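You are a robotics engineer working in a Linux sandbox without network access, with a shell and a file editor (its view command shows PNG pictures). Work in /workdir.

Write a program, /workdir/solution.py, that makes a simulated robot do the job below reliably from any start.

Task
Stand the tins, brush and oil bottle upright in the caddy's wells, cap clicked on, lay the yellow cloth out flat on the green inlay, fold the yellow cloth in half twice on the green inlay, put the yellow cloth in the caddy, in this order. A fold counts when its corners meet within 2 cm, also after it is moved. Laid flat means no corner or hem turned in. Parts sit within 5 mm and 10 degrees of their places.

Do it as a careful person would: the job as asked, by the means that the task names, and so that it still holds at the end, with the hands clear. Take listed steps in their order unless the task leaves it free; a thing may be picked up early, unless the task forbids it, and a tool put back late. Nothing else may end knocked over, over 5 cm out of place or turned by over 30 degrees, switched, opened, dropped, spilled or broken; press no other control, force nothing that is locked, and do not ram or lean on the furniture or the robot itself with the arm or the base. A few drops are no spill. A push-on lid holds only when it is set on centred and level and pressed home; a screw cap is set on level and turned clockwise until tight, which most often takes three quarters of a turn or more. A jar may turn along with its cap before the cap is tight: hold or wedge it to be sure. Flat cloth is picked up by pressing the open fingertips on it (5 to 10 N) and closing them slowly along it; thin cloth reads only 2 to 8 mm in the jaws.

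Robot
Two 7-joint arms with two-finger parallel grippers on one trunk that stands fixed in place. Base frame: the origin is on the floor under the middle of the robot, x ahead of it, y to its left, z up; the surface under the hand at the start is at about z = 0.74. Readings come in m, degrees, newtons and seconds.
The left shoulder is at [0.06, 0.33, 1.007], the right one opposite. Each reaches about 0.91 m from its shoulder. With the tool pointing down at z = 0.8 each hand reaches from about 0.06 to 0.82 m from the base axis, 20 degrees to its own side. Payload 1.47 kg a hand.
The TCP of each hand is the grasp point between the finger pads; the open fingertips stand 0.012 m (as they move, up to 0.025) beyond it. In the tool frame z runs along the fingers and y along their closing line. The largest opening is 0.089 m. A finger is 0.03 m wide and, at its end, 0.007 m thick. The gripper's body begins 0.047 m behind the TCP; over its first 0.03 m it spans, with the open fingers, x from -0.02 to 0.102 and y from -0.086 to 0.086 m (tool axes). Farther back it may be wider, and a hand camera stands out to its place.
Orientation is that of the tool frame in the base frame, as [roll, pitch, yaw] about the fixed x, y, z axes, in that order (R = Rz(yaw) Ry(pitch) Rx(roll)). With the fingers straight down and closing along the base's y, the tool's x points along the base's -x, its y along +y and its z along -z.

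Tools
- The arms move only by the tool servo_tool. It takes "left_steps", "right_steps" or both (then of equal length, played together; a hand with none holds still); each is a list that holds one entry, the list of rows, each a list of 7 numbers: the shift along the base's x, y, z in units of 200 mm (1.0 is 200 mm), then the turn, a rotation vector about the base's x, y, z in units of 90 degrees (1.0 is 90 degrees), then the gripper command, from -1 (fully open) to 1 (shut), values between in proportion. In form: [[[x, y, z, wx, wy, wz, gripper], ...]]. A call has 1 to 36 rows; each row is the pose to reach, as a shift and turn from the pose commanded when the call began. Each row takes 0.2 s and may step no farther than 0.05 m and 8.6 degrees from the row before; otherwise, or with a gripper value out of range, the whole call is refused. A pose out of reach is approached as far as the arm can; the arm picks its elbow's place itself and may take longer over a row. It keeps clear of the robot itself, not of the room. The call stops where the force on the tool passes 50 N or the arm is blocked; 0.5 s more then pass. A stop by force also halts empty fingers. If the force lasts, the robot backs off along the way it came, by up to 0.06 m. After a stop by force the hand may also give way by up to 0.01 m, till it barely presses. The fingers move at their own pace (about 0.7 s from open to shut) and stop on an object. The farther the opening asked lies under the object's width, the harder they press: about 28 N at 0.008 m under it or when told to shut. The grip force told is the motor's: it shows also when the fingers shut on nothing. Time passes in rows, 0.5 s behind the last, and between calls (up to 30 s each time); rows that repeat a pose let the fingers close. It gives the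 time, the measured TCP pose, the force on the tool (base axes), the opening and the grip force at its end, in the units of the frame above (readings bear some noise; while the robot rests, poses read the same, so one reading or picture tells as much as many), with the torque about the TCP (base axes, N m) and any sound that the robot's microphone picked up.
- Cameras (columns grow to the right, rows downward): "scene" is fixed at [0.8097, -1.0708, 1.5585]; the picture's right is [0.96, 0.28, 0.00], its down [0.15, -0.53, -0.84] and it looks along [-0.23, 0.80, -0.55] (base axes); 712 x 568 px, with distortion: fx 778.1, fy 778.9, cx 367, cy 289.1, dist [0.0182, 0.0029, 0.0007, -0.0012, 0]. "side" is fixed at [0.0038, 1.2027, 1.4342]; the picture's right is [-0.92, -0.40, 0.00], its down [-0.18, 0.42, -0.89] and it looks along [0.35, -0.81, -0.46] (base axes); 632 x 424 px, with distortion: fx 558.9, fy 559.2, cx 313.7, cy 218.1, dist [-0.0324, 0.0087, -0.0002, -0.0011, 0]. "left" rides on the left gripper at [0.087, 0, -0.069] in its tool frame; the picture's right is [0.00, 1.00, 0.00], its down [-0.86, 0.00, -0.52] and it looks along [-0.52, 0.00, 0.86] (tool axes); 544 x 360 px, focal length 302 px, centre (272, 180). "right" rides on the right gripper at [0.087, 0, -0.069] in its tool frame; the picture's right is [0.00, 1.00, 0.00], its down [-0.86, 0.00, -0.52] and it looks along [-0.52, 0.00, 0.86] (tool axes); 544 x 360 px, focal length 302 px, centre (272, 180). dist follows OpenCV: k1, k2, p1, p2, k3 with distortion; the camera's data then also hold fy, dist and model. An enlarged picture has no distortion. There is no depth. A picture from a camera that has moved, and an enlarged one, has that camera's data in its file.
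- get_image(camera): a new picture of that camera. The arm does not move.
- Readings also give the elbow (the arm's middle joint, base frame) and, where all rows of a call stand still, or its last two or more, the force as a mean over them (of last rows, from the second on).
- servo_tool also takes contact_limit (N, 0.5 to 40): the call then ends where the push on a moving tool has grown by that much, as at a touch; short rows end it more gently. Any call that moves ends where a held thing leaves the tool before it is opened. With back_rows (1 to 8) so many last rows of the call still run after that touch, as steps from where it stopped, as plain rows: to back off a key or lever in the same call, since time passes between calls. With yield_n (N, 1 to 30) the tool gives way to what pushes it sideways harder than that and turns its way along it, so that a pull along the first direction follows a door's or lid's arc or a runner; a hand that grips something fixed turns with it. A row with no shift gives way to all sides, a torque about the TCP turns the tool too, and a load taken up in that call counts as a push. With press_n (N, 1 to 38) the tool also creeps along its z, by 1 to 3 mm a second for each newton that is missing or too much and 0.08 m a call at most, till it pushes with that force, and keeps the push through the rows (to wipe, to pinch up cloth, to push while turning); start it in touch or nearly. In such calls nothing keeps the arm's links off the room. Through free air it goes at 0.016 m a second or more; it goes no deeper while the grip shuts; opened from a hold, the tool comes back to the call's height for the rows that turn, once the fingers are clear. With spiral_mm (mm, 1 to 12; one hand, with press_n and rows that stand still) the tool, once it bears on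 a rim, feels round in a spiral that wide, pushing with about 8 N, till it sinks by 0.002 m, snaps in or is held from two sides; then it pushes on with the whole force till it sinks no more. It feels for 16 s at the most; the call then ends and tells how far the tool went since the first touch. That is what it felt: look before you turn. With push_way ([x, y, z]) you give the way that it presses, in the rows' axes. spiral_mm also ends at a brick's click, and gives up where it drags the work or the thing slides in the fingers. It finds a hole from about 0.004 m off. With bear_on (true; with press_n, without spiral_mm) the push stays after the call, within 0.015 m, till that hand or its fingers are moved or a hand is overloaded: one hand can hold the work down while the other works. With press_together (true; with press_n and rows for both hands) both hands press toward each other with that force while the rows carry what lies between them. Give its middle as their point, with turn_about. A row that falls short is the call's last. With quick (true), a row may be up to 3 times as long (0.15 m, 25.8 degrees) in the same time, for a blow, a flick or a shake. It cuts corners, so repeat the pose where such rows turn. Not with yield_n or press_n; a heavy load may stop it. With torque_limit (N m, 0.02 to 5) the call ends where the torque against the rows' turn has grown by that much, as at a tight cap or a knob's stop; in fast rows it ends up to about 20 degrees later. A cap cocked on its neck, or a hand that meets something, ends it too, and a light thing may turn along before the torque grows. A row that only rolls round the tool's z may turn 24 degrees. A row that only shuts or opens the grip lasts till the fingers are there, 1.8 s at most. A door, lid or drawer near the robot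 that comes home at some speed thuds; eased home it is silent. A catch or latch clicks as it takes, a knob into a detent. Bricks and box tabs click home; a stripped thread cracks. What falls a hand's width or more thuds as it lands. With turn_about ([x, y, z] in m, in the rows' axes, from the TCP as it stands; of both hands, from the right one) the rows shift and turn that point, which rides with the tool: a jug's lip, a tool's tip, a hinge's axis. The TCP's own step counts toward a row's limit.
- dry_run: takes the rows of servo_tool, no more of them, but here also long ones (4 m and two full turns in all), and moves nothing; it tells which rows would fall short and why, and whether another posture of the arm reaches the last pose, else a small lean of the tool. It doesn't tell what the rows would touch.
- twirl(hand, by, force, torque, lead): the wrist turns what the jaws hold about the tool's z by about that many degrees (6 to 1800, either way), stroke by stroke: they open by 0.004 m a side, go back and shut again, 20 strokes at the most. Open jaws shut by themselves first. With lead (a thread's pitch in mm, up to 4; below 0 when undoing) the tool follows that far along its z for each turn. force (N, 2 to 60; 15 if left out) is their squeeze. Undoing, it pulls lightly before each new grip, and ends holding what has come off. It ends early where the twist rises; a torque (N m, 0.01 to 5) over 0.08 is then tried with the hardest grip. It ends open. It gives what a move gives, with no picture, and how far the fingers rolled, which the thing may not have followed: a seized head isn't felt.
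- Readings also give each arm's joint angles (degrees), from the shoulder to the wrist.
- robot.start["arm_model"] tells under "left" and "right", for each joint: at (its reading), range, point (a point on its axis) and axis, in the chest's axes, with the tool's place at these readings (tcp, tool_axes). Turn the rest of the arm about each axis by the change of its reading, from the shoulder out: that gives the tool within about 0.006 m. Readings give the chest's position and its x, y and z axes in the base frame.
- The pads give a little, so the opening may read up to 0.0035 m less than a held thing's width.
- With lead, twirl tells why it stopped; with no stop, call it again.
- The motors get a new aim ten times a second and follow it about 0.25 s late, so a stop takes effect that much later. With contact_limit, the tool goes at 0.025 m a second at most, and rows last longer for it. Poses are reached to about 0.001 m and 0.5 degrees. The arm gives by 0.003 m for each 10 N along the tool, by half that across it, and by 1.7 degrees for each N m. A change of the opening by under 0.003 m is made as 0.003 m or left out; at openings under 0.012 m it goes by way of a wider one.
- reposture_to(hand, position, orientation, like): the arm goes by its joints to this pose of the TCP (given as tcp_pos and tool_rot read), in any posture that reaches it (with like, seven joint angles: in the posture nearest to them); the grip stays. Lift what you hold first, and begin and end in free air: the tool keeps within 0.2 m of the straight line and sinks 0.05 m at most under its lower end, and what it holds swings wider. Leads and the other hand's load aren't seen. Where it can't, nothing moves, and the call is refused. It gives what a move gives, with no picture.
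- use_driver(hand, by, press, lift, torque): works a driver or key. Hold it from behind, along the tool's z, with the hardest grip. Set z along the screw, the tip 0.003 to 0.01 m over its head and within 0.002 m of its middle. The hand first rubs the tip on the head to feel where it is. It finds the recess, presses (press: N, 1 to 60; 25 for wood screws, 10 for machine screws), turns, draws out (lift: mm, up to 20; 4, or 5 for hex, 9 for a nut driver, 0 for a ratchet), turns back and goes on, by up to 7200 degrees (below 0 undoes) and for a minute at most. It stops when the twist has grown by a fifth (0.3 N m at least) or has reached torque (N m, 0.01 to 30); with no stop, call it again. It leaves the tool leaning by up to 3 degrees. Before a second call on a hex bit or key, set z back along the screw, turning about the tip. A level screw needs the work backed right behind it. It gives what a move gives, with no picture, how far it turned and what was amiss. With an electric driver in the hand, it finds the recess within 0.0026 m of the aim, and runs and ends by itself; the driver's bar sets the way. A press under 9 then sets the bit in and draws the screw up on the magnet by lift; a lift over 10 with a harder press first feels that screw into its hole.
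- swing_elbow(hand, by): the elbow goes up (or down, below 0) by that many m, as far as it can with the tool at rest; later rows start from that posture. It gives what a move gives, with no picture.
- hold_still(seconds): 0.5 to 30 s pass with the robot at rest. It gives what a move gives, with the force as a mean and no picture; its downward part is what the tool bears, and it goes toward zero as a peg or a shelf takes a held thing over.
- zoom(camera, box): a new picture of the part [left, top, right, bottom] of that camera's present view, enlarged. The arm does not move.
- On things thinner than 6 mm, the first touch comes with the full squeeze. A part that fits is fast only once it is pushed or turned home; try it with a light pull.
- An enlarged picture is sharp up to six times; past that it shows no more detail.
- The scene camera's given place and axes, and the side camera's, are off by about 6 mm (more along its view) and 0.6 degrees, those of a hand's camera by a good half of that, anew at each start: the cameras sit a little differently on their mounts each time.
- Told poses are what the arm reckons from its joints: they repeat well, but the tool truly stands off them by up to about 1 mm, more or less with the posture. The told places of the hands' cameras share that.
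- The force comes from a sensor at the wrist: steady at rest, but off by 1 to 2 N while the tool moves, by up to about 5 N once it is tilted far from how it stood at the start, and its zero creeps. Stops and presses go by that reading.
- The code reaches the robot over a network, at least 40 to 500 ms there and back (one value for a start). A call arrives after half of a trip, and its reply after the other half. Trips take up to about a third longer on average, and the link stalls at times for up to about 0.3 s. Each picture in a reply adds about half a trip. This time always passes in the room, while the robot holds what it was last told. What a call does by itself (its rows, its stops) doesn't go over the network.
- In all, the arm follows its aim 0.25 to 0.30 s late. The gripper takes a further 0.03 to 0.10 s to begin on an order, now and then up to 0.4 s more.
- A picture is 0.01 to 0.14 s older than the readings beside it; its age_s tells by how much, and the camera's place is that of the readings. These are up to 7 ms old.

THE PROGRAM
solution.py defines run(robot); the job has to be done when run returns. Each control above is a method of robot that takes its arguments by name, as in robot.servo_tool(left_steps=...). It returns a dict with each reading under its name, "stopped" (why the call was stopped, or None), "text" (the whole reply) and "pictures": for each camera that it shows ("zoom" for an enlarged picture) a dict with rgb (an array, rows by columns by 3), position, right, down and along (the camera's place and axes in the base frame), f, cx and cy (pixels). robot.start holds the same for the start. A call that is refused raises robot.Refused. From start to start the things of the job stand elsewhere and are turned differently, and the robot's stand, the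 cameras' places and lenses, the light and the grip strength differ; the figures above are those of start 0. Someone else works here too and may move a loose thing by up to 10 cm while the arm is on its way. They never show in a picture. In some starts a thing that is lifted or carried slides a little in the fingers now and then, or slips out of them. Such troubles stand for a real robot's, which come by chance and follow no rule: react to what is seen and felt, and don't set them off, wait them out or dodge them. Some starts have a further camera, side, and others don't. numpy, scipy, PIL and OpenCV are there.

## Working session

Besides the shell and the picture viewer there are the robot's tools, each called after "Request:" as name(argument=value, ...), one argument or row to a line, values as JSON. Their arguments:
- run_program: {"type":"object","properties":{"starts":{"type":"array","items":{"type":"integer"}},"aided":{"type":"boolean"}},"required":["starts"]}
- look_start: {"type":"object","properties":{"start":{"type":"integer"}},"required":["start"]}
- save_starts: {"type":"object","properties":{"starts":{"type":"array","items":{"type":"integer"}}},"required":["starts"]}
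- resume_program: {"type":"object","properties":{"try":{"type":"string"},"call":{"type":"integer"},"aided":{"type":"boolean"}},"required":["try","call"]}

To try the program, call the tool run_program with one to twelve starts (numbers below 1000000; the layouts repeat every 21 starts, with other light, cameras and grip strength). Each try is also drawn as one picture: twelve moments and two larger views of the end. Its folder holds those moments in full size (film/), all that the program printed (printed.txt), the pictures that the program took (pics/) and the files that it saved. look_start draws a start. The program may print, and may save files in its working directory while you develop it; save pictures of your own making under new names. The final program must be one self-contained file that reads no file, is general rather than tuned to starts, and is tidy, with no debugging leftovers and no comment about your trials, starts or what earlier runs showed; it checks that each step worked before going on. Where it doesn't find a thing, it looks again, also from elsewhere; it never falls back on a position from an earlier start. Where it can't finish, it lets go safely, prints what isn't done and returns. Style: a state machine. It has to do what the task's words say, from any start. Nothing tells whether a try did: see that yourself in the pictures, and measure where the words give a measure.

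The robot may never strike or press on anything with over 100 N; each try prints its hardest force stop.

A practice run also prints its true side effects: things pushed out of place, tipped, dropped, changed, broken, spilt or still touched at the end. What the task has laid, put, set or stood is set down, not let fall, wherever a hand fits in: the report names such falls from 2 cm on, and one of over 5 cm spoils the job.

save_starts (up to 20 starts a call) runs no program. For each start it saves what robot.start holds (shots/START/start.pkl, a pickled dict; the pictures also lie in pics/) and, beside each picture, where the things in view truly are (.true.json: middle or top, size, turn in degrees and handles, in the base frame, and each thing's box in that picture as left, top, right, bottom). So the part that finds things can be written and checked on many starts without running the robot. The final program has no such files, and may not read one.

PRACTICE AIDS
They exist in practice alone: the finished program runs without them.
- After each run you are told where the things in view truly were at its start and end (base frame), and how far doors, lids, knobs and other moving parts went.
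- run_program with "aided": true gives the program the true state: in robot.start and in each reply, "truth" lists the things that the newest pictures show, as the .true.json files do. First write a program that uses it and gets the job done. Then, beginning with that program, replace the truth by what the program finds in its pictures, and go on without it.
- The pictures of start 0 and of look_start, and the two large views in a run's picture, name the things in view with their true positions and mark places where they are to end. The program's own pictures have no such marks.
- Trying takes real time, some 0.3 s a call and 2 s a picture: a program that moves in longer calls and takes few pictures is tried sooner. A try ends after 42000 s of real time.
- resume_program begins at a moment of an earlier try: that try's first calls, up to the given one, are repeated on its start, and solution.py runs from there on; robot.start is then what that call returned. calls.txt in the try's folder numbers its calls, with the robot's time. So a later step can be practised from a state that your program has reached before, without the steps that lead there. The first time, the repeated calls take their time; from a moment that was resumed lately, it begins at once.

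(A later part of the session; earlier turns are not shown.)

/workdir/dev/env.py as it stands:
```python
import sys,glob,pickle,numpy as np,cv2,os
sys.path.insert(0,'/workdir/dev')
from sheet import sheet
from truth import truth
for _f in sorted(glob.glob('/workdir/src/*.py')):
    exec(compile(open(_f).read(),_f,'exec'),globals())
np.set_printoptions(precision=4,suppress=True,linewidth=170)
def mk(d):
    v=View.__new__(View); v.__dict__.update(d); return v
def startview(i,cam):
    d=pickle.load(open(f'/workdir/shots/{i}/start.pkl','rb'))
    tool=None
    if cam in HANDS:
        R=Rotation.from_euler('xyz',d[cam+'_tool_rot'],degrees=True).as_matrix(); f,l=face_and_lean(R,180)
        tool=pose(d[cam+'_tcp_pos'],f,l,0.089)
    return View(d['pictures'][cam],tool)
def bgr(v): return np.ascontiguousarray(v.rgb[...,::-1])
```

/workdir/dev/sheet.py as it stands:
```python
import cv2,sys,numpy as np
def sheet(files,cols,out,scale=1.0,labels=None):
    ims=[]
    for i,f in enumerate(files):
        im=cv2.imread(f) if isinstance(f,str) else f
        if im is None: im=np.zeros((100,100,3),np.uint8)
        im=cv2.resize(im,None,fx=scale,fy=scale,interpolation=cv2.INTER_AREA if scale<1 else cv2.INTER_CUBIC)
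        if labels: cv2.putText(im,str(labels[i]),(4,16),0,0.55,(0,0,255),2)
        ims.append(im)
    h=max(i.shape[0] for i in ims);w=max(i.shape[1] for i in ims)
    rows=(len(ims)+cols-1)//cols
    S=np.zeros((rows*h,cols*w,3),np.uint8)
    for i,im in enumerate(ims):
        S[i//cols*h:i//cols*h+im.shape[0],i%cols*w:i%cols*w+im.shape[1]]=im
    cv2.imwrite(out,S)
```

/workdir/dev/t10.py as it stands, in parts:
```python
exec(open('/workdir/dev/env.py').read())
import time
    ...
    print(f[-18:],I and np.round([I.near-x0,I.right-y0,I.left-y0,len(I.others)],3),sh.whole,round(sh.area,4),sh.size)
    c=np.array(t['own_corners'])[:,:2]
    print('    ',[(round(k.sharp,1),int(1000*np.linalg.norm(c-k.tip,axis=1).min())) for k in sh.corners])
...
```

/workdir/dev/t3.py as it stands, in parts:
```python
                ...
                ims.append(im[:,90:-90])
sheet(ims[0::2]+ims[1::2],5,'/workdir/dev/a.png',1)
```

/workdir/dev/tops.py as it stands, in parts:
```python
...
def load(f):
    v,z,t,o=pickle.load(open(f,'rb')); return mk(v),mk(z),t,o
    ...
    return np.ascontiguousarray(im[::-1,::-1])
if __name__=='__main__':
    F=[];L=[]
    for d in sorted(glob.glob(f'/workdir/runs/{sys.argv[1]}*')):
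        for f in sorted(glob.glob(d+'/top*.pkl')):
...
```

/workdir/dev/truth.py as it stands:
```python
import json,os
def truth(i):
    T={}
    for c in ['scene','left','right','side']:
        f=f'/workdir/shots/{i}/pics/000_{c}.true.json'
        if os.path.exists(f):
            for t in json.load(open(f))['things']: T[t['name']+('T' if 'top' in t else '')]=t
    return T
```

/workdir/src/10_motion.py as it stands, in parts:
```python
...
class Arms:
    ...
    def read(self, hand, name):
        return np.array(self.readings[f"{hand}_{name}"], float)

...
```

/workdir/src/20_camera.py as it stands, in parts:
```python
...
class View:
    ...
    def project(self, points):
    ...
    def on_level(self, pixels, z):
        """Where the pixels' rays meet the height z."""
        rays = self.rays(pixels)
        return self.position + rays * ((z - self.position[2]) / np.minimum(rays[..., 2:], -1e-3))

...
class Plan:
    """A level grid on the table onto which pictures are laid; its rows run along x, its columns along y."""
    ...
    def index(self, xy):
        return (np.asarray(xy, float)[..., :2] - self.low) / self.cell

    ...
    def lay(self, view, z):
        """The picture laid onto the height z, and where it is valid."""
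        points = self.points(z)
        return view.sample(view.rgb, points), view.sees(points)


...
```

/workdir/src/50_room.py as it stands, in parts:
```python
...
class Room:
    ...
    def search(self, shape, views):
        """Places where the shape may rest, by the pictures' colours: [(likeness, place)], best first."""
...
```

Request:
run_program(
  starts=[15,1,10,14,5,20],
  aided=true,
)

```text
start 15: the program ran to its end; ended at 444 s after 248 calls; force stops 0; side effects: none; picture: runs/010_start15/film.png
truly, at the start (base frame, m): polish tin middle [0.492, -0.148, 0.762], turned 144.0 degrees; wax tin middle [0.476, -0.256, 0.762], turned 124.0 degrees; oil bottle middle [0.539, -0.287, 0.782], turned -90.0 degrees; dusting brush middle [0.614, -0.024, 0.748], turned -13.0 degrees; black bottle cap middle [0.487, -0.362, 0.749], turned -146.0 degrees; yellow cloth middle [0.659, 0.06, 0.761], its own corners [[0.604, 0.106, 0.741], [0.542, 0.06, 0.757], [0.719, -0.008, 0.741], [0.669, 0.098, 0.773]], 19% lying open; green inlay top [0.738, 0.277, 0.74], turned -90.0 degrees; caddy top [0.698, -0.188, 0.745], turned -90.0 degrees; caddy middle [0.698, -0.22, 0.753], turned -90.0 degrees
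truly, at the end (base frame, m): polish tin middle [0.614, -0.355, 0.767], turned 142.0 degrees; wax tin middle [0.685, -0.357, 0.767], turned 122.0 degrees; oil bottle middle [0.746, -0.362, 0.787], turned -101.0 degrees; dusting brush middle [0.802, -0.363, 0.789], turned 55.0 degrees; black bottle cap middle [0.568, -0.346, 0.749], turned -3.0 degrees; yellow cloth middle [0.659, 0.06, 0.761], its own corners [[0.604, 0.106, 0.741], [0.542, 0.06, 0.757], [0.719, -0.008, 0.741], [0.669, 0.098, 0.773]], 19% lying open; green inlay top [0.738, 0.277, 0.74], turned -90.0 degrees; caddy top [0.709, -0.229, 0.745], turned -92.0 degrees; caddy middle [0.708, -0.262, 0.753], turned -92.0 degrees; blue t-shirt middle [0.645, 0.432, 0.762], its own corners (two of the hem, then the upper outer ends) [[0.594, 0.409, 0.743], [0.649, 0.438, 0.742], [0.677, 0.37, 0.741], [0.601, 0.547, 0.741]], the middle of its top edge [0.69, 0.467, 0.742], 22% lying open
Setback: the oil bottle has slipped out
Setback: the right hand did not arrive (stopped in row 12 (right hand): the held thing left the tool; the commanded pose is now the measured one)
Setback: no way was found to carry the bottle cap
Setback: no way was found to carry the bottle cap
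Setback: no way was found to carry the bottle cap
Setback: no way was found to carry the bottle cap
Setback: no way was found to carry the bottle cap
Setback: no way was found to carry the bottle cap
Setback: no way was found to carry the bottle cap

start 1: the program ran to its end; ended at 268 s after 168 calls; force stops 0; side effects: none; picture: runs/010_start1/film.png
truly, at the start (base frame, m): polish tin middle [0.452, -0.123, 0.762], turned -169.0 degrees; wax tin middle [0.474, -0.237, 0.762], turned -139.0 degrees; oil bottle middle [0.457, -0.323, 0.782], turned -27.0 degrees; dusting brush middle [0.471, 0.048, 0.748], turned 33.0 degrees; black bottle cap middle [0.405, -0.233, 0.749], turned 4.0 degrees; yellow cloth middle [0.657, 0.104, 0.759], its own corners [[0.609, 0.146, 0.741], [0.543, 0.116, 0.759], [0.728, 0.013, 0.743], [0.719, 0.21, 0.745]], 24% lying open; green inlay top [0.688, 0.327, 0.74], turned -90.0 degrees; caddy top [0.648, -0.138, 0.745], turned -90.0 degrees; blue t-shirt middle [0.594, 0.482, 0.762], its own corners (two of the hem, then the upper outer ends) [[0.544, 0.459, 0.743], [0.599, 0.488, 0.742], [0.627, 0.42, 0.741], [0.551, 0.597, 0.741]], the middle of its top edge [0.64, 0.517, 0.742], 22% lying open; caddy middle [0.648, -0.17, 0.753], turned -90.0 degrees
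truly, at the end (base frame, m): polish tin middle [0.558, -0.266, 0.767], turned -169.0 degrees; wax tin middle [0.627, -0.266, 0.767], turned -139.0 degrees; oil bottle middle [0.691, -0.266, 0.787], turned -26.0 degrees; dusting brush middle [0.745, -0.267, 0.789], turned 75.0 degrees; black bottle cap middle [0.691, -0.266, 0.822], turned -100.0 degrees; yellow cloth middle [0.657, 0.104, 0.759], its own corners [[0.609, 0.146, 0.741], [0.543, 0.116, 0.759], [0.728, 0.013, 0.743], [0.719, 0.21, 0.745]], 24% lying open; green inlay top [0.688, 0.327, 0.74], turned -90.0 degrees; caddy top [0.648, -0.137, 0.745], turned -90.0 degrees; caddy middle [0.648, -0.17, 0.753], turned -90.0 degrees
Setback: the left camera does not find the caddy where the right one did

start 10: the program ran to its end; ended at 593 s after 285 calls; force stops 0; side effects: none; picture: runs/010_start10/film.png
truly, at the start (base frame, m): polish tin middle [0.365, -0.255, 0.762], turned -76.0 degrees; wax tin middle [0.352, -0.366, 0.762], turned -102.0 degrees; oil bottle middle [0.304, -0.251, 0.782], turned 91.0 degrees; dusting brush middle [0.396, -0.068, 0.748], turned 34.0 degrees; black bottle cap middle [0.313, -0.44, 0.749], turned 115.0 degrees; yellow cloth middle [0.548, 0.031, 0.762], its own corners [[0.48, 0.063, 0.741], [0.43, 0.006, 0.751], [0.61, -0.048, 0.741], [0.533, 0.08, 0.772]], 19% lying open; green inlay top [0.588, 0.177, 0.74], turned -90.0 degrees; caddy top [0.548, -0.288, 0.745], turned -90.0 degrees; caddy middle [0.548, -0.32, 0.753], turned -90.0 degrees; blue t-shirt middle [0.495, 0.332, 0.762], its own corners (two of the hem, then the upper outer ends) [[0.444, 0.309, 0.743], [0.499, 0.338, 0.742], [0.527, 0.27, 0.741], [0.451, 0.447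, 0.741]], the middle of its top edge [0.54, 0.367, 0.742], 22% lying open
truly, at the end (base frame, m): polish tin middle [0.459, -0.418, 0.767], turned -75.0 degrees; wax tin middle [0.529, -0.417, 0.767], turned -102.0 degrees; oil bottle middle [0.591, -0.417, 0.787], turned 90.0 degrees; dusting brush middle [0.646, -0.417, 0.789], turned 75.0 degrees; black bottle cap middle [0.591, -0.417, 0.822], turned -118.0 degrees; yellow cloth middle [0.534, -0.011, 0.742], its own corners [[0.331, -0.154, 0.741], [0.338, 0.082, 0.741], [0.661, 0.087, 0.747], [0.659, -0.145, 0.743]], 78% lying open; green inlay top [0.588, 0.177, 0.74], turned -90.0 degrees; caddy top [0.548, -0.288, 0.745], turned -90.0 degrees; caddy middle [0.548, -0.32, 0.753], turned -90.0 degrees
rounds 6 False 1250

start 14: the program ran to its end; ended at 382 s after 204 calls; force stops 0; side effects: polishing cloth is still touched; picture: runs/010_start14/film.png
truly, at the start (base frame, m): polish tin middle [0.397, -0.172, 0.762], turned -141.0 degrees; wax tin middle [0.399, -0.354, 0.762], turned -179.0 degrees; oil bottle middle [0.41, -0.415, 0.782], turned -35.0 degrees; dusting brush middle [0.403, 0.003, 0.748], turned -14.0 degrees; black bottle cap middle [0.346, -0.107, 0.749], turned -164.0 degrees; yellow cloth middle [0.527, 0.048, 0.76], its own corners [[0.459, 0.07, 0.741], [0.447, -0.049, 0.748], [0.57, -0.025, 0.741], [0.535, 0.195, 0.751]], 22% lying open; green inlay top [0.638, 0.227, 0.74], turned -90.0 degrees; caddy top [0.598, -0.238, 0.745], turned -90.0 degrees; caddy middle [0.598, -0.271, 0.753], turned -90.0 degrees; blue t-shirt middle [0.545, 0.382, 0.762], its own corners (two of the hem, then the upper outer ends) [[0.494, 0.359, 0.743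], [0.549, 0.388, 0.742], [0.577, 0.32, 0.741], [0.501, 0.497, 0.741]], the middle of its top edge [0.59, 0.417, 0.742], 22% lying open
truly, at the end (base frame, m): polish tin middle [0.509, -0.368, 0.767], turned -142.0 degrees; wax tin middle [0.578, -0.367, 0.767], turned -179.0 degrees; oil bottle middle [0.641, -0.368, 0.787], turned -35.0 degrees; dusting brush middle [0.696, -0.369, 0.789], turned -75.0 degrees; black bottle cap middle [0.641, -0.368, 0.822], turned -95.0 degrees; yellow cloth middle [0.608, -0.008, 0.744], its own corners [[0.749, 0.154, 0.761], [0.682, -0.089, 0.765], [0.441, -0.048, 0.742], [0.385, 0.076, 0.743]], 64% lying open; green inlay top [0.638, 0.227, 0.74], turned -90.0 degrees; caddy top [0.598, -0.238, 0.745], turned -90.0 degrees; caddy middle [0.598, -0.271, 0.753], turned -90.0 degrees; blue t-shirt middle [0.545, 0.382, 0.762], its own corners (two of the hem, then the upper outer ends) [[0.494, 0.359, 0.743], [0.549, 0.388, 0.742], [0.577, 0.32, 0.741], [0.501, 0.497, 0.741]], the middle of its top edge [0.59, 0.417, 0.742], 22% lying open
the left hand did not arrive (out of reach)
rounds 1 False 725

start 5: the program ran to its end; ended at 398 s after 202 calls; force stops 0; side effects: polishing cloth is still touched; picture: runs/010_start5/film.png
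truly, at the start (base frame, m): polish tin middle [0.492, -0.244, 0.762], turned -87.0 degrees; wax tin middle [0.459, -0.33, 0.762], turned -12.0 degrees; oil bottle middle [0.525, -0.349, 0.782], turned 143.0 degrees; dusting brush middle [0.5, -0.144, 0.748], turned 35.0 degrees; black bottle cap middle [0.504, -0.458, 0.749], turned 160.0 degrees; yellow cloth middle [0.699, 0.022, 0.756], its own corners [[0.645, 0.07, 0.741], [0.58, 0.041, 0.757], [0.754, -0.099, 0.743], [0.743, 0.064, 0.742]], 23% lying open; green inlay top [0.738, 0.177, 0.74], turned -90.0 degrees; caddy top [0.698, -0.288, 0.745], turned -90.0 degrees; caddy middle [0.698, -0.32, 0.753], turned -90.0 degrees
truly, at the end (base frame, m): polish tin middle [0.609, -0.418, 0.767], turned -87.0 degrees; wax tin middle [0.679, -0.418, 0.767], turned -13.0 degrees; oil bottle middle [0.741, -0.417, 0.787], turned 142.0 degrees; dusting brush middle [0.796, -0.417, 0.789], turned 45.0 degrees; black bottle cap middle [0.741, -0.417, 0.822], turned -132.0 degrees; yellow cloth middle [0.794, -0.086, 0.752], its own corners [[0.71, 0.064, 0.741], [0.795, 0.007, 0.79], [0.731, -0.197, 0.778], [0.673, -0.136, 0.741]], 31% lying open; green inlay top [0.738, 0.177, 0.74], turned -90.0 degrees; caddy top [0.698, -0.288, 0.745], turned -90.0 degrees; caddy middle [0.698, -0.32, 0.753], turned -90.0 degrees; blue t-shirt middle [0.645, 0.332, 0.762], its own corners (two of the hem, then the upper outer ends) [[0.594, 0.309, 0.743], [0.649, 0.338, 0.742], [0.677, 0.27, 0.741], [0.601, 0.447, 0.741]], the middle of its top edge [0.69, 0.367, 0.742], 22% lying open
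the left hand did not arrive (out of reach)
rounds 1 False 672

start 20: the program ran to its end; ended at 576 s after 305 calls; force stops 0; side effects: none; picture: runs/010_start20/film.png
truly, at the start (base frame, m): polish tin middle [0.336, -0.2, 0.762], turned 108.0 degrees; wax tin middle [0.317, -0.286, 0.762], turned -179.0 degrees; oil bottle middle [0.387, -0.314, 0.782], turned -77.0 degrees; dusting brush middle [0.469, -0.08, 0.748], turned -9.0 degrees; black bottle cap middle [0.307, -0.386, 0.749], turned 92.0 degrees; yellow cloth middle [0.635, 0.002, 0.758], its own corners [[0.563, 0.061, 0.741], [0.508, 0.003, 0.755], [0.723, -0.069, 0.744], [0.689, 0.071, 0.752]], 27% lying open; green inlay top [0.588, 0.227, 0.74], turned -90.0 degrees; caddy top [0.548, -0.238, 0.745], turned -90.0 degrees; caddy middle [0.548, -0.27, 0.753], turned -90.0 degrees; blue t-shirt middle [0.495, 0.382, 0.762], its own corners (two of the hem, then the upper outer ends) [[0.444, 0.359, 0.743], [0.499, 0.388, 0.742], [0.527, 0.32, 0.741], [0.451, 0.497, 0.741]], the middle of its top edge [0.54, 0.417, 0.742], 22% lying open
truly, at the end (base frame, m): polish tin middle [0.458, -0.367, 0.767], turned 108.0 degrees; wax tin middle [0.528, -0.366, 0.767], turned -179.0 degrees; oil bottle middle [0.591, -0.367, 0.787], turned -72.0 degrees; dusting brush middle [0.646, -0.367, 0.789], turned -89.0 degrees; black bottle cap middle [0.591, -0.367, 0.822], turned 85.0 degrees; yellow cloth middle [0.506, 0.052, 0.742], its own corners [[0.667, 0.195, 0.751], [0.657, -0.091, 0.743], [0.294, -0.086, 0.741], [0.32, 0.211, 0.741]], 89% lying open; green inlay top [0.588, 0.227, 0.74], turned -90.0 degrees; caddy top [0.548, -0.238, 0.745], turned -90.0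 degrees; caddy middle [0.548, -0.27, 0.753], turned -90.0 degrees
Setback: the brush does not go home
rounds 6 False 1158
```

```bash
cd /workdir && cat > dev/kv.py <<'E'
"""kv.py RUNGLOB TAGREGEX cols cell : sheet of kept pictures"""
exec(open('/workdir/dev/env.py').read())
import re
def loadk(f):
    (vs,o),t=pickle.load(open(f,'rb')); return [mk(v) for v in vs],o,t
def render(f,cell=0.002,marks=True):
    vs,(x0,y0),t=loadk(f)
    if '_s_' in f:
        v=vs[0]; pts=np.array([[x0+x,y0+y,z] for x in (-0.1,0.45) for y in (-0.1,0.36) for z in (0.66,1.1)])
        u=v.project(pts); a=np.maximum(u.min(0).astype(int),0); b=u.max(0).astype(int)
        im=bgr(v)[a[1]:b[1],a[0]:b[0]]; s=0.5/cell/max(im.shape[:2])*1.0
        return cv2.resize(im,None,fx=s,fy=s,interpolation=cv2.INTER_AREA)
    plan=Plan((x0-0.05,y0-0.05),(x0+0.45,y0+0.45),cell)
    im=np.zeros((*plan.shape,3),np.uint8)
    for v in vs[::-1]:
        l,ok=plan.lay(v,0.742); im[ok]=l[ok][:,::-1]
    if t and marks:
        for k,c in enumerate(t['own_corners']):
            p=plan.index(vs[0].on_level(vs[0].project(c),0.742))
            cv2.circle(im,(int(p[1]),int(p[0])),3,(255,0,255) if k<2 else (255,255,0),1)
    return np.ascontiguousarray(im[::-1,::-1])
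if __name__=='__main__':
    F=[];L=[]
    for d in sorted(glob.glob(f'/workdir/runs/{sys.argv[1]}')):
        for f in sorted(glob.glob(d+'/k*.pkl')):
            if re.search(sys.argv[2],os.path.basename(f)):
                F.append(render(f,float(sys.argv[4]) if len(sys.argv)>4 else 0.002)); L.append(d.split('start')[-1]+':'+os.path.basename(f)[1:-4])
    sheet(F,int(sys.argv[3]) if len(sys.argv)>3 else 7,'/workdir/dev/a.png',1,L)
E
python3 dev/kv.py '010*' round 7 0.002; for s in 10 20 14 5; do echo S$s; grep -E "PINCH|TAUT|choose|inlay [0-9]| left [0-9]" runs/010_start$s/log.txt | sed "s/'press': 7, //; s/, 'slide': 0.035, 'rows': 6//" | cut -c1-170; done; grep -E " left [0-9]" runs/010_start1/log.txt
```

```text
S10
   left 2 0.7731958762886598 [ 0.00042655  0.00064081  0.00088437 -0.00329966  0.00465869 -0.00071176]
   inlay 0.309 -0.179 0.244 48 {'name': 'green inlay', 'top': [0.588, 0.177, 0.74], 'size': [0.71, 0.56], 'yaw': -90.0}
   choose 4.92 65 [([0.62, 0.095], 1.0), ([0.432, 0.008], 0.69)]
   PINCH {'w': 0.044, 'a': 0.017, 'b': 0.016, 'depth': 0.07} [0.0084, 0.0101] [0.0072, 0.0072] [[12.0, 0.0, 0.0], [97.0, -0.0, 0.0]]
   TAUT 0.35635054614846573 [-0.1 -0.6 -0.5] [ 0.1 -0.1 -0.3]
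   choose 4.87 15 [([0.508, 0.18], 1.0), ([0.454, -0.032], 1.0)]
   PINCH {'w': 0.044, 'a': 0.017, 'b': 0.028, 'depth': 0.07} [0.0024, 0.0029] [0.0024, 0.0031] [[107.0, -0.0, 0.0], [60.0, 0.0, 0.0]]
   TAUT 0.4596276433173292 [-0.2 -1.3 -0.5] [ 0.   0.7 -0.1]
   choose 7.92 67 [([0.677, 0.257], 0.96), ([0.434, 0.156], 1.0)]
   PINCH {'w': 0.044, 'a': 0.017, 'b': 0.016, 'depth': 0.07} [0.0036, 0.0024] [0.0031, 0.0024] [[5.0, 0.0, 0.0], [22.0, 6.0, 2.0]]
   TAUT 0.22549554105665398 [-0.5 -0.6 -0.7] [-0.1 -0.5 -0.2]
   choose 8.57 1 [([0.3, 0.103], 1.0), ([0.295, -0.159], 1.0)]
   PINCH {'w': 0.044, 'a': 0.017, 'b': 0.016, 'depth': 0.07} [0.0029, 0.0024] [0.0029, 0.0024] [[-93.0, -0.0, -0.0], [-91.0, -0.0, -0.0]]
   TAUT 0.236215938036961 [-0.3 -2.2 -0.7] [-0.2  1.6  0.1]
   choose 9.26 3 [([0.707, 0.109], 1.0), ([0.694, -0.15], 1.0)]
   PINCH {'w': 0.044, 'a': 0.017, 'b': 0.016, 'depth': 0.07} [0.0103, 0.0077] [0.0103, 0.0019] [[82.0, 0.0, 0.0], [90.0, 0.0, 0.0]]
   TAUT 0.2369574785776202 [-0.5 -2.3 -0.5] [-0.3  1.8 -0.1]
   choose 8.6 0 [([0.283, 0.142], 1.0), ([0.283, -0.124], 1.0)]
   PINCH {'w': 0.044, 'a': 0.017, 'b': 0.028, 'depth': 0.07} [0.0031, 0.0024] [0.0031, 0.0024] [[84.0, 0.0, 0.0], [89.0, 0.0, 0.0]]
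   TAUT 0.23074557848733437 [-0.1 -1.7 -0.4] [-0.2  1.2 -0.1]
S20
   left 2 0.6632302405498282 [-0.00150256  0.00323309  0.00026935 -0.00380482 -0.00175426 -0.00315016]
   inlay 0.303 -0.129 0.30400000000000005 49 {'name': 'green inlay', 'top': [0.588, 0.227, 0.74], 'size': [0.71, 0.56], 'yaw': -90.0}
   choose 4.94 -34 [([0.556, 0.089], 0.71), ([0.683, -0.097], 0.86)]
   PINCH {'w': 0.044, 'a': 0.017, 'b': 0.016, 'depth': 0.2} [0.003, 0.0078] [0.003, 0.0037] [[-46.0, 0.0, -0.0], [-69.0, 0.0, -0.0]]
   TAUT 0.40681828491650435 [-0.1 -2.  -0.5] [-0.1  2.  -0.5]
   choose 6.7 -36 [([0.439, 0.167], 1.0), ([0.652, -0.129], 1.0)]
   PINCH {'w': 0.036, 'a': 0.017, 'b': 0.022, 'depth': 0.2} [0.0015, 0.0078] [0.0011, 0.0067] [[-50.0, 0.0, -0.0], [-48.0, -4.0, 4.0]]
   choose 6.54 -59 [([0.447, -0.005], 1.0), ([0.662, -0.134], 0.77)]
   PINCH {'w': 0.044, 'a': 0.017, 'b': 0.016, 'depth': 0.2} [0.003, 0.0033] [0.0022, 0.0033] [[-37.0, 0.0, -0.0], [98.0, -1.0, 6.0]]
   TAUT 0.2585858958709552 [ 0.1  0.  -0.5] [-0.6  0.2 -0.2]
   choose 6.22 -23 [([0.324, 0.098], 1.0), ([0.41, -0.109], 1.0)]
   PINCH {'w': 0.036, 'a': 0.017, 'b': 0.022, 'depth': 0.2} [0.0, 0.0111] [0.0, 0.0107] [[-69.0, 0.0, -0.0], [-64.0, 0.0, -0.0]]
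   choose 5.37 -59 [([0.315, 0.088], 1.0), ([0.64, -0.105], 1.0)]
   PINCH {'w': 0.044, 'a': 0.017, 'b': 0.028, 'depth': 0.2} [0.0022, 0.0033] [0.0022, 0.0033] [[-70.0, 0.0, -0.0], [91.0, -0.0, 0.0]]
   TAUT 0.4510961241311127 [ 0.7 -1.8 -0.6] [ 0.   2.3 -0.2]
   choose 7.94 52 [([0.632, 0.324], 0.84), ([0.397, 0.141], 1.0)]
   PINCH {'w': 0.044, 'a': 0.017, 'b': 0.028, 'depth': 0.2} [0.0081, 0.0019] [0.0022, 0.0019] [[39.0, 0.0, 0.0], [35.0, 0.0, 0.0]]
   TAUT 0.2704996713228737 [ 0.4 -1.7 -0.8] [0.  1.5 0.1]
S14
   left 2 0.8235294117647058 [-0.00072638  0.00090831 -0.0037159  -0.00038403 -0.00292793  0.00103333]
   inlay 0.357 -0.129 0.29200000000000004 50 {'name': 'green inlay', 'top': [0.638, 0.227, 0.74], 'size': [0.71, 0.56], 'yaw': -90.0}
   choose 6.97 20 [([0.536, 0.193], 0.74), ([0.45, -0.049], 0.95)]
   PINCH {'w': 0.036, 'a': 0.017, 'b': 0.022, 'depth': 0.2} [0.0063, 0.008] [0.0027, 0.0044] [[18.0, 0.0, 0.0], [-48.0, 0.0, -0.0]]
   TAUT 0.42884768207271984 [-0.1 -2.8  0. ] [0.2 1.9 0.1]
   choose 5.79 -76 [([0.508, -0.041], 1.0), ([0.712, -0.093], 1.0)]
   PINCH {'w': 0.044, 'a': 0.017, 'b': 0.016, 'depth': 0.2} [0.0021, 0.0071] [0.0021, 0.0032] [[-56.0, 3.0, -5.0], [-9.0, 0.0, -0.0]]
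   TAUT 0.23021072454365019 [ 0.5 -2.9 -0.1] [0.2 1.2 0.1]
S5
   left 2 0.794425087108014 [-0.00334415  0.0007392   0.00198818 -0.00105131 -0.0011871   0.00234441]
   inlay 0.45699999999999996 -0.179 0.244 48 {'name': 'green inlay', 'top': [0.738, 0.177, 0.74], 'size': [0.71, 0.56], 'yaw': -90.0}
   choose 4.13 -54 [([0.609, 0.007], 1.0), ([0.754, -0.099], 1.0)]
   PINCH {'w': 0.036, 'a': 0.017, 'b': 0.022, 'depth': 0.2} [0.0041, 0.0] [0.0036, 0.0] [[27.0, 0.0, 0.0], [-12.0, 12.0, -2.0]]
   choose 4.0 -33 [([0.586, 0.087], 1.0), ([0.69, -0.07], 0.85)]
   PINCH {'w': 0.044, 'a': 0.017, 'b': 0.016, 'depth': 0.2} [0.0071, 0.0041] [0.0032, 0.0036] [[-101.0, -0.0, -0.0], [-36.0, 0.0, -0.0]]
   TAUT 0.17942689324543495 [ 0.  -4.4 -0.2] [0.  4.5 0.6]
   left 2 0.4201388888888889 [ 0.00180768  0.00152972 -0.00284358 -0.00178067  0.00400974 -0.00061413]
```

View /workdir/dev/a.png

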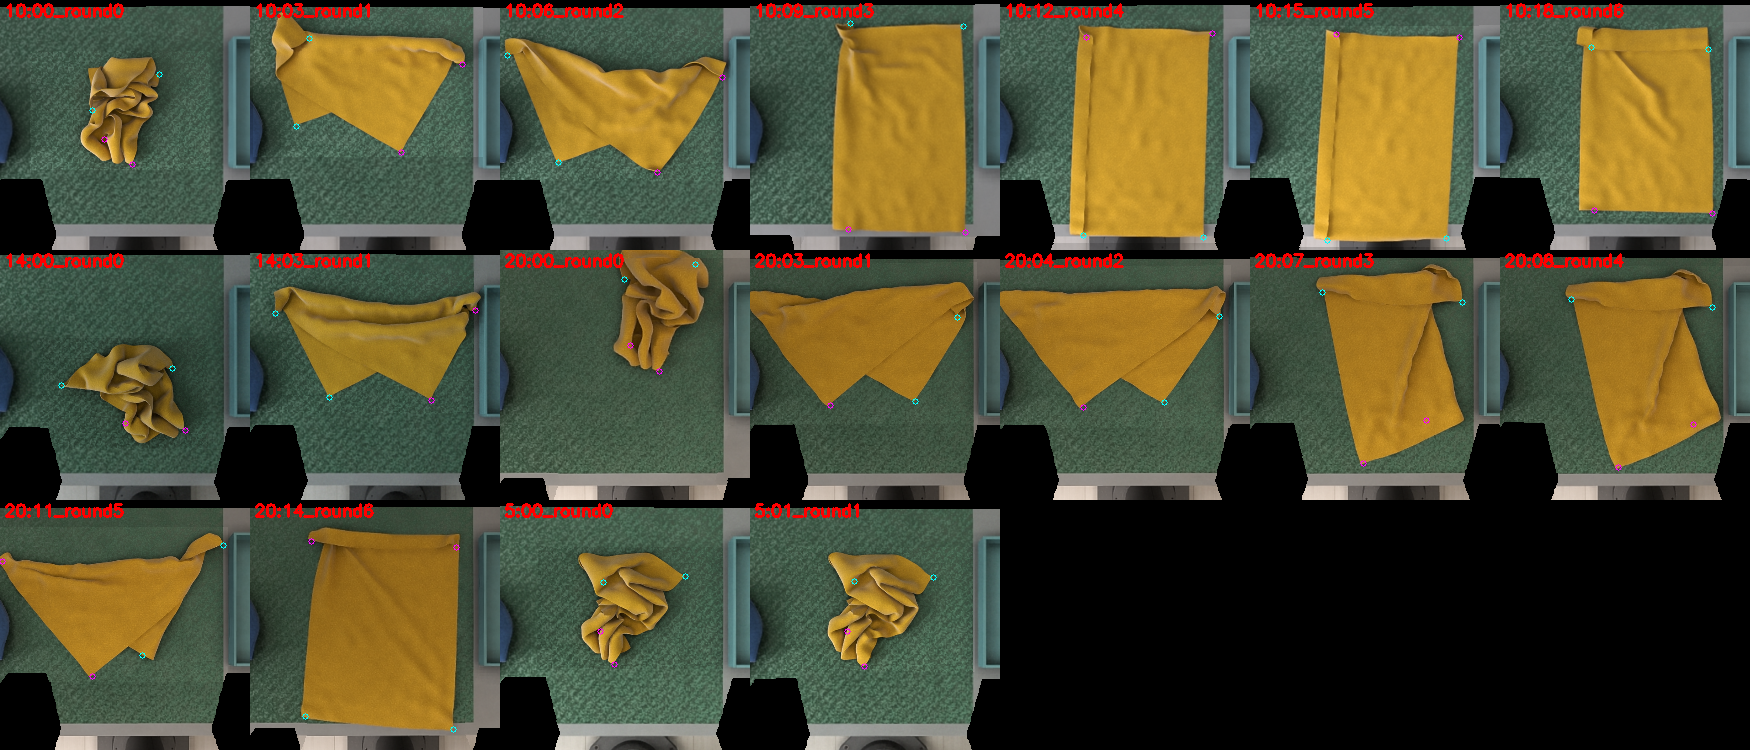

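```bash
cd /workdir && grep -E "CLOTH (round[3-6]|laid|hang)|tips" runs/010_start10/log.txt | tail -20 | cut -c1-220; grep -E "CLOTH (round[6]|laid|hang)|tips" runs/010_start20/log.txt | tail -5 | cut -c1-220;  for s in 14 5; do echo S$s; grep -B4 "TROUBLE the left" runs/010_start$s/log.txt | cut -c1-330; done; tail -3 runs/010_start14/calls.txt | cut -c1-600
```

```text
   CLOTH hang [[0.233, -0.164, 0.63], [0.279, 0.075, 0.639], [0.243, 0.089, 1.025], [0.244, -0.154, 1.018]] 0.08 1.031 sides [0.244 0.388 0.243 0.388]
      tips [[0.2442, 0.0888, 1.0148], [0.2444, -0.1282, 1.0148]] [0.0029, 0.0024]
   CLOTH laid [[0.282, -0.155, 0.741], [0.296, 0.08, 0.741], [0.669, 0.088, 0.759], [0.669, -0.156, 0.749]] 0.82 0.764 sides [0.235 0.374 0.244 0.387]
      tips [[0.6697, 0.0885, 0.7467], [0.6691, -0.1294, 0.7448]] [0.0031, 0.0024]
   CLOTH round3 [[0.294, -0.161, 0.741], [0.3, 0.075, 0.741], [0.701, 0.067, 0.764], [0.698, -0.152, 0.757]] 0.86 0.77 sides [0.236 0.402 0.219 0.404]
   CLOTH hang [[0.244, -0.15, 1.014], [0.234, 0.094, 1.005], [0.224, 0.095, 0.628], [0.24, -0.144, 0.633]] 0.07 1.036 sides [0.244 0.377 0.24  0.381]
      tips [[0.244, 0.1, 1.014], [0.244, -0.1301, 1.0144]] [0.0029, 0.0024]
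   CLOTH laid [[0.669, -0.149, 0.746], [0.655, 0.093, 0.744], [0.29, 0.102, 0.75], [0.283, -0.137, 0.741]] 0.86 0.768 sides [0.242 0.365 0.239 0.386]
      tips [[0.6688, 0.0989, 0.7468], [0.6688, -0.1286, 0.7448]] [0.0031, 0.0024]
   CLOTH round4 [[0.686, -0.149, 0.756], [0.677, 0.094, 0.759], [0.291, 0.103, 0.75], [0.284, -0.137, 0.741]] 0.9 0.759 sides [0.243 0.386 0.24  0.402]
   CLOTH hang [[0.246, -0.146, 1.022], [0.239, 0.101, 1.038], [0.214, 0.106, 0.626], [0.257, -0.118, 0.612]] 0.07 1.038 sides [0.248 0.413 0.229 0.411]
      tips [[0.2437, 0.0999, 1.015], [0.2445, -0.1296, 1.0152]] [0.0103, 0.0019]
   CLOTH laid [[0.67, -0.145, 0.754], [0.664, 0.101, 0.767], [0.281, 0.115, 0.749], [0.277, -0.125, 0.727]] 0.88 0.767 sides [0.246 0.384 0.241 0.394]
      tips [[0.6685, 0.0995, 0.7449], [0.6693, -0.1286, 0.7466]] [0.0103, 0.0019]
   CLOTH round5 [[0.681, -0.145, 0.749], [0.681, 0.094, 0.762], [0.281, 0.115, 0.749], [0.277, -0.125, 0.727]] 0.89 0.762 sides [0.239 0.401 0.241 0.405]
   CLOTH hang [[0.227, -0.168, 0.66], [0.28, 0.078, 0.658], [0.229, 0.085, 1.006], [0.246, -0.145, 0.987]] 0.07 1.028 sides [0.252 0.352 0.231 0.328]
      tips [[0.2442, 0.0935, 1.0151], [0.2443, -0.1292, 1.0147]] [0.0031, 0.0024]
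   CLOTH laid [[0.32, -0.169, 0.741], [0.317, 0.067, 0.741], [0.652, 0.086, 0.744], [0.641, -0.145, 0.743]] 0.77 0.76 sides [0.236 0.336 0.231 0.322]
      tips [[0.6695, 0.0948, 0.745], [0.6703, -0.1291, 0.7476]] [0.0031, 0.0031]
   CLOTH round6 [[0.331, -0.154, 0.741], [0.338, 0.082, 0.741], [0.661, 0.087, 0.747], [0.659, -0.145, 0.743]] 0.78 0.762 sides [0.236 0.323 0.232 0.328]
   CLOTH hang [[0.231, 0.195, 0.874], [0.227, -0.091, 0.876], [0.26, -0.091, 0.514], [0.249, 0.194, 0.542]] 0.08 0.9 sides [0.286 0.364 0.287 0.332]
      tips [[0.2386, 0.1835, 0.8855], [0.2387, -0.0796, 0.8849]] [0.0022, 0.0019]
   CLOTH laid [[0.651, 0.194, 0.741], [0.649, -0.089, 0.742], [0.294, -0.086, 0.741], [0.32, 0.211, 0.741]] 0.85 0.761 sides [0.283 0.355 0.298 0.331]
      tips [[0.6625, 0.1834, 0.7449], [0.6625, -0.079, 0.7452]] [0.0022, 0.0019]
   CLOTH round6 [[0.667, 0.195, 0.751], [0.657, -0.091, 0.743], [0.294, -0.086, 0.741], [0.32, 0.211, 0.741]] 0.89 0.76 sides [0.286 0.363 0.298 0.348]
S14
   CLOTH laid [[0.728, 0.155, 0.746], [0.677, -0.081, 0.765], [0.429, -0.049, 0.742], [0.372, 0.074, 0.743]] 0.63 0.767 sides [0.242 0.251 0.136 0.365]
      tips [[0.7177, 0.1424, 0.7484], [0.7189, -0.0787, 0.7489]] [0.0021, 0.0032]
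#202 servo_tool t=379.9 real15  n1 L[0.7186, 0.1429, 0.7737][-132, 0, 0] F[-0.2, -0.3, -0.3] w0.0128 g0.0 n1 R[0.7172, -0.0787, 0.7703][-85, 0, 0] F[-0.1, -0.4, 1.0] w0.0132 g0.1
#203 servo_tool t=381.7 real8  n5 L[0.7512, 0.1425, 0.768][-132, 0, 0] F[0.1, -0.2, 0.4] w0.03 g0.0 n5 R[0.7396, -0.0788, 0.7707][-85, 0, 0] F[0.0, -0.7, 1.1] w0.0304 g0.1 | right hand out of reach, approached as far as the arm can: row 3 (row 3: the arm is stretched; short by 0.015 m and 0.0 degrees)
TROUBLE the left hand did not arrive (out of reach)
S5
   CLOTH laid [[0.699, 0.062, 0.743], [0.785, 0.008, 0.78], [0.713, -0.196, 0.781], [0.655, -0.137, 0.741]] 0.3 0.787 sides [0.108 0.216 0.092 0.204]
      tips [[0.8174, 0.0426, 0.7502], [0.8194, -0.1282, 0.7519]] [0.0032, 0.0036]
#200 servo_tool t=393.9 real16  n1 L[0.8071, 0.0469, 0.7712][-134, 24, -9] F[-0.8, 0.0, 0.7] w0.0132 g0.0 n1 R[0.8122, -0.13, 0.777][-69, 18, 5] F[0.0, -0.1, 1.4] w0.0136 g0.1
#201 servo_tool t=397.3 real16  n5 L[0.8331, 0.0464, 0.7791][-134, 24, -9] F[-0.8, -0.2, 0.1] w0.03 g0.2 n5 R[0.8313, -0.1304, 0.7707][-70, 18, 5] F[-0.2, -0.1, 4.3] w0.03 g0.1 | left hand out of reach, approached as far as the arm can: row 3 (row 3: the arm is stretched; short by 0.009 m and 0.0 degrees) right hand out of reach
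TROUBLE the left hand did not arrive (out of reach)
202 379.9 s servo_tool
203 381.7 s servo_tool
204 381.9 s get_image
```

```bash
cd /workdir && python3 dev/kv.py '010_start[12]0' '_s_' 7 0.0018
```

```text
(no output)
```

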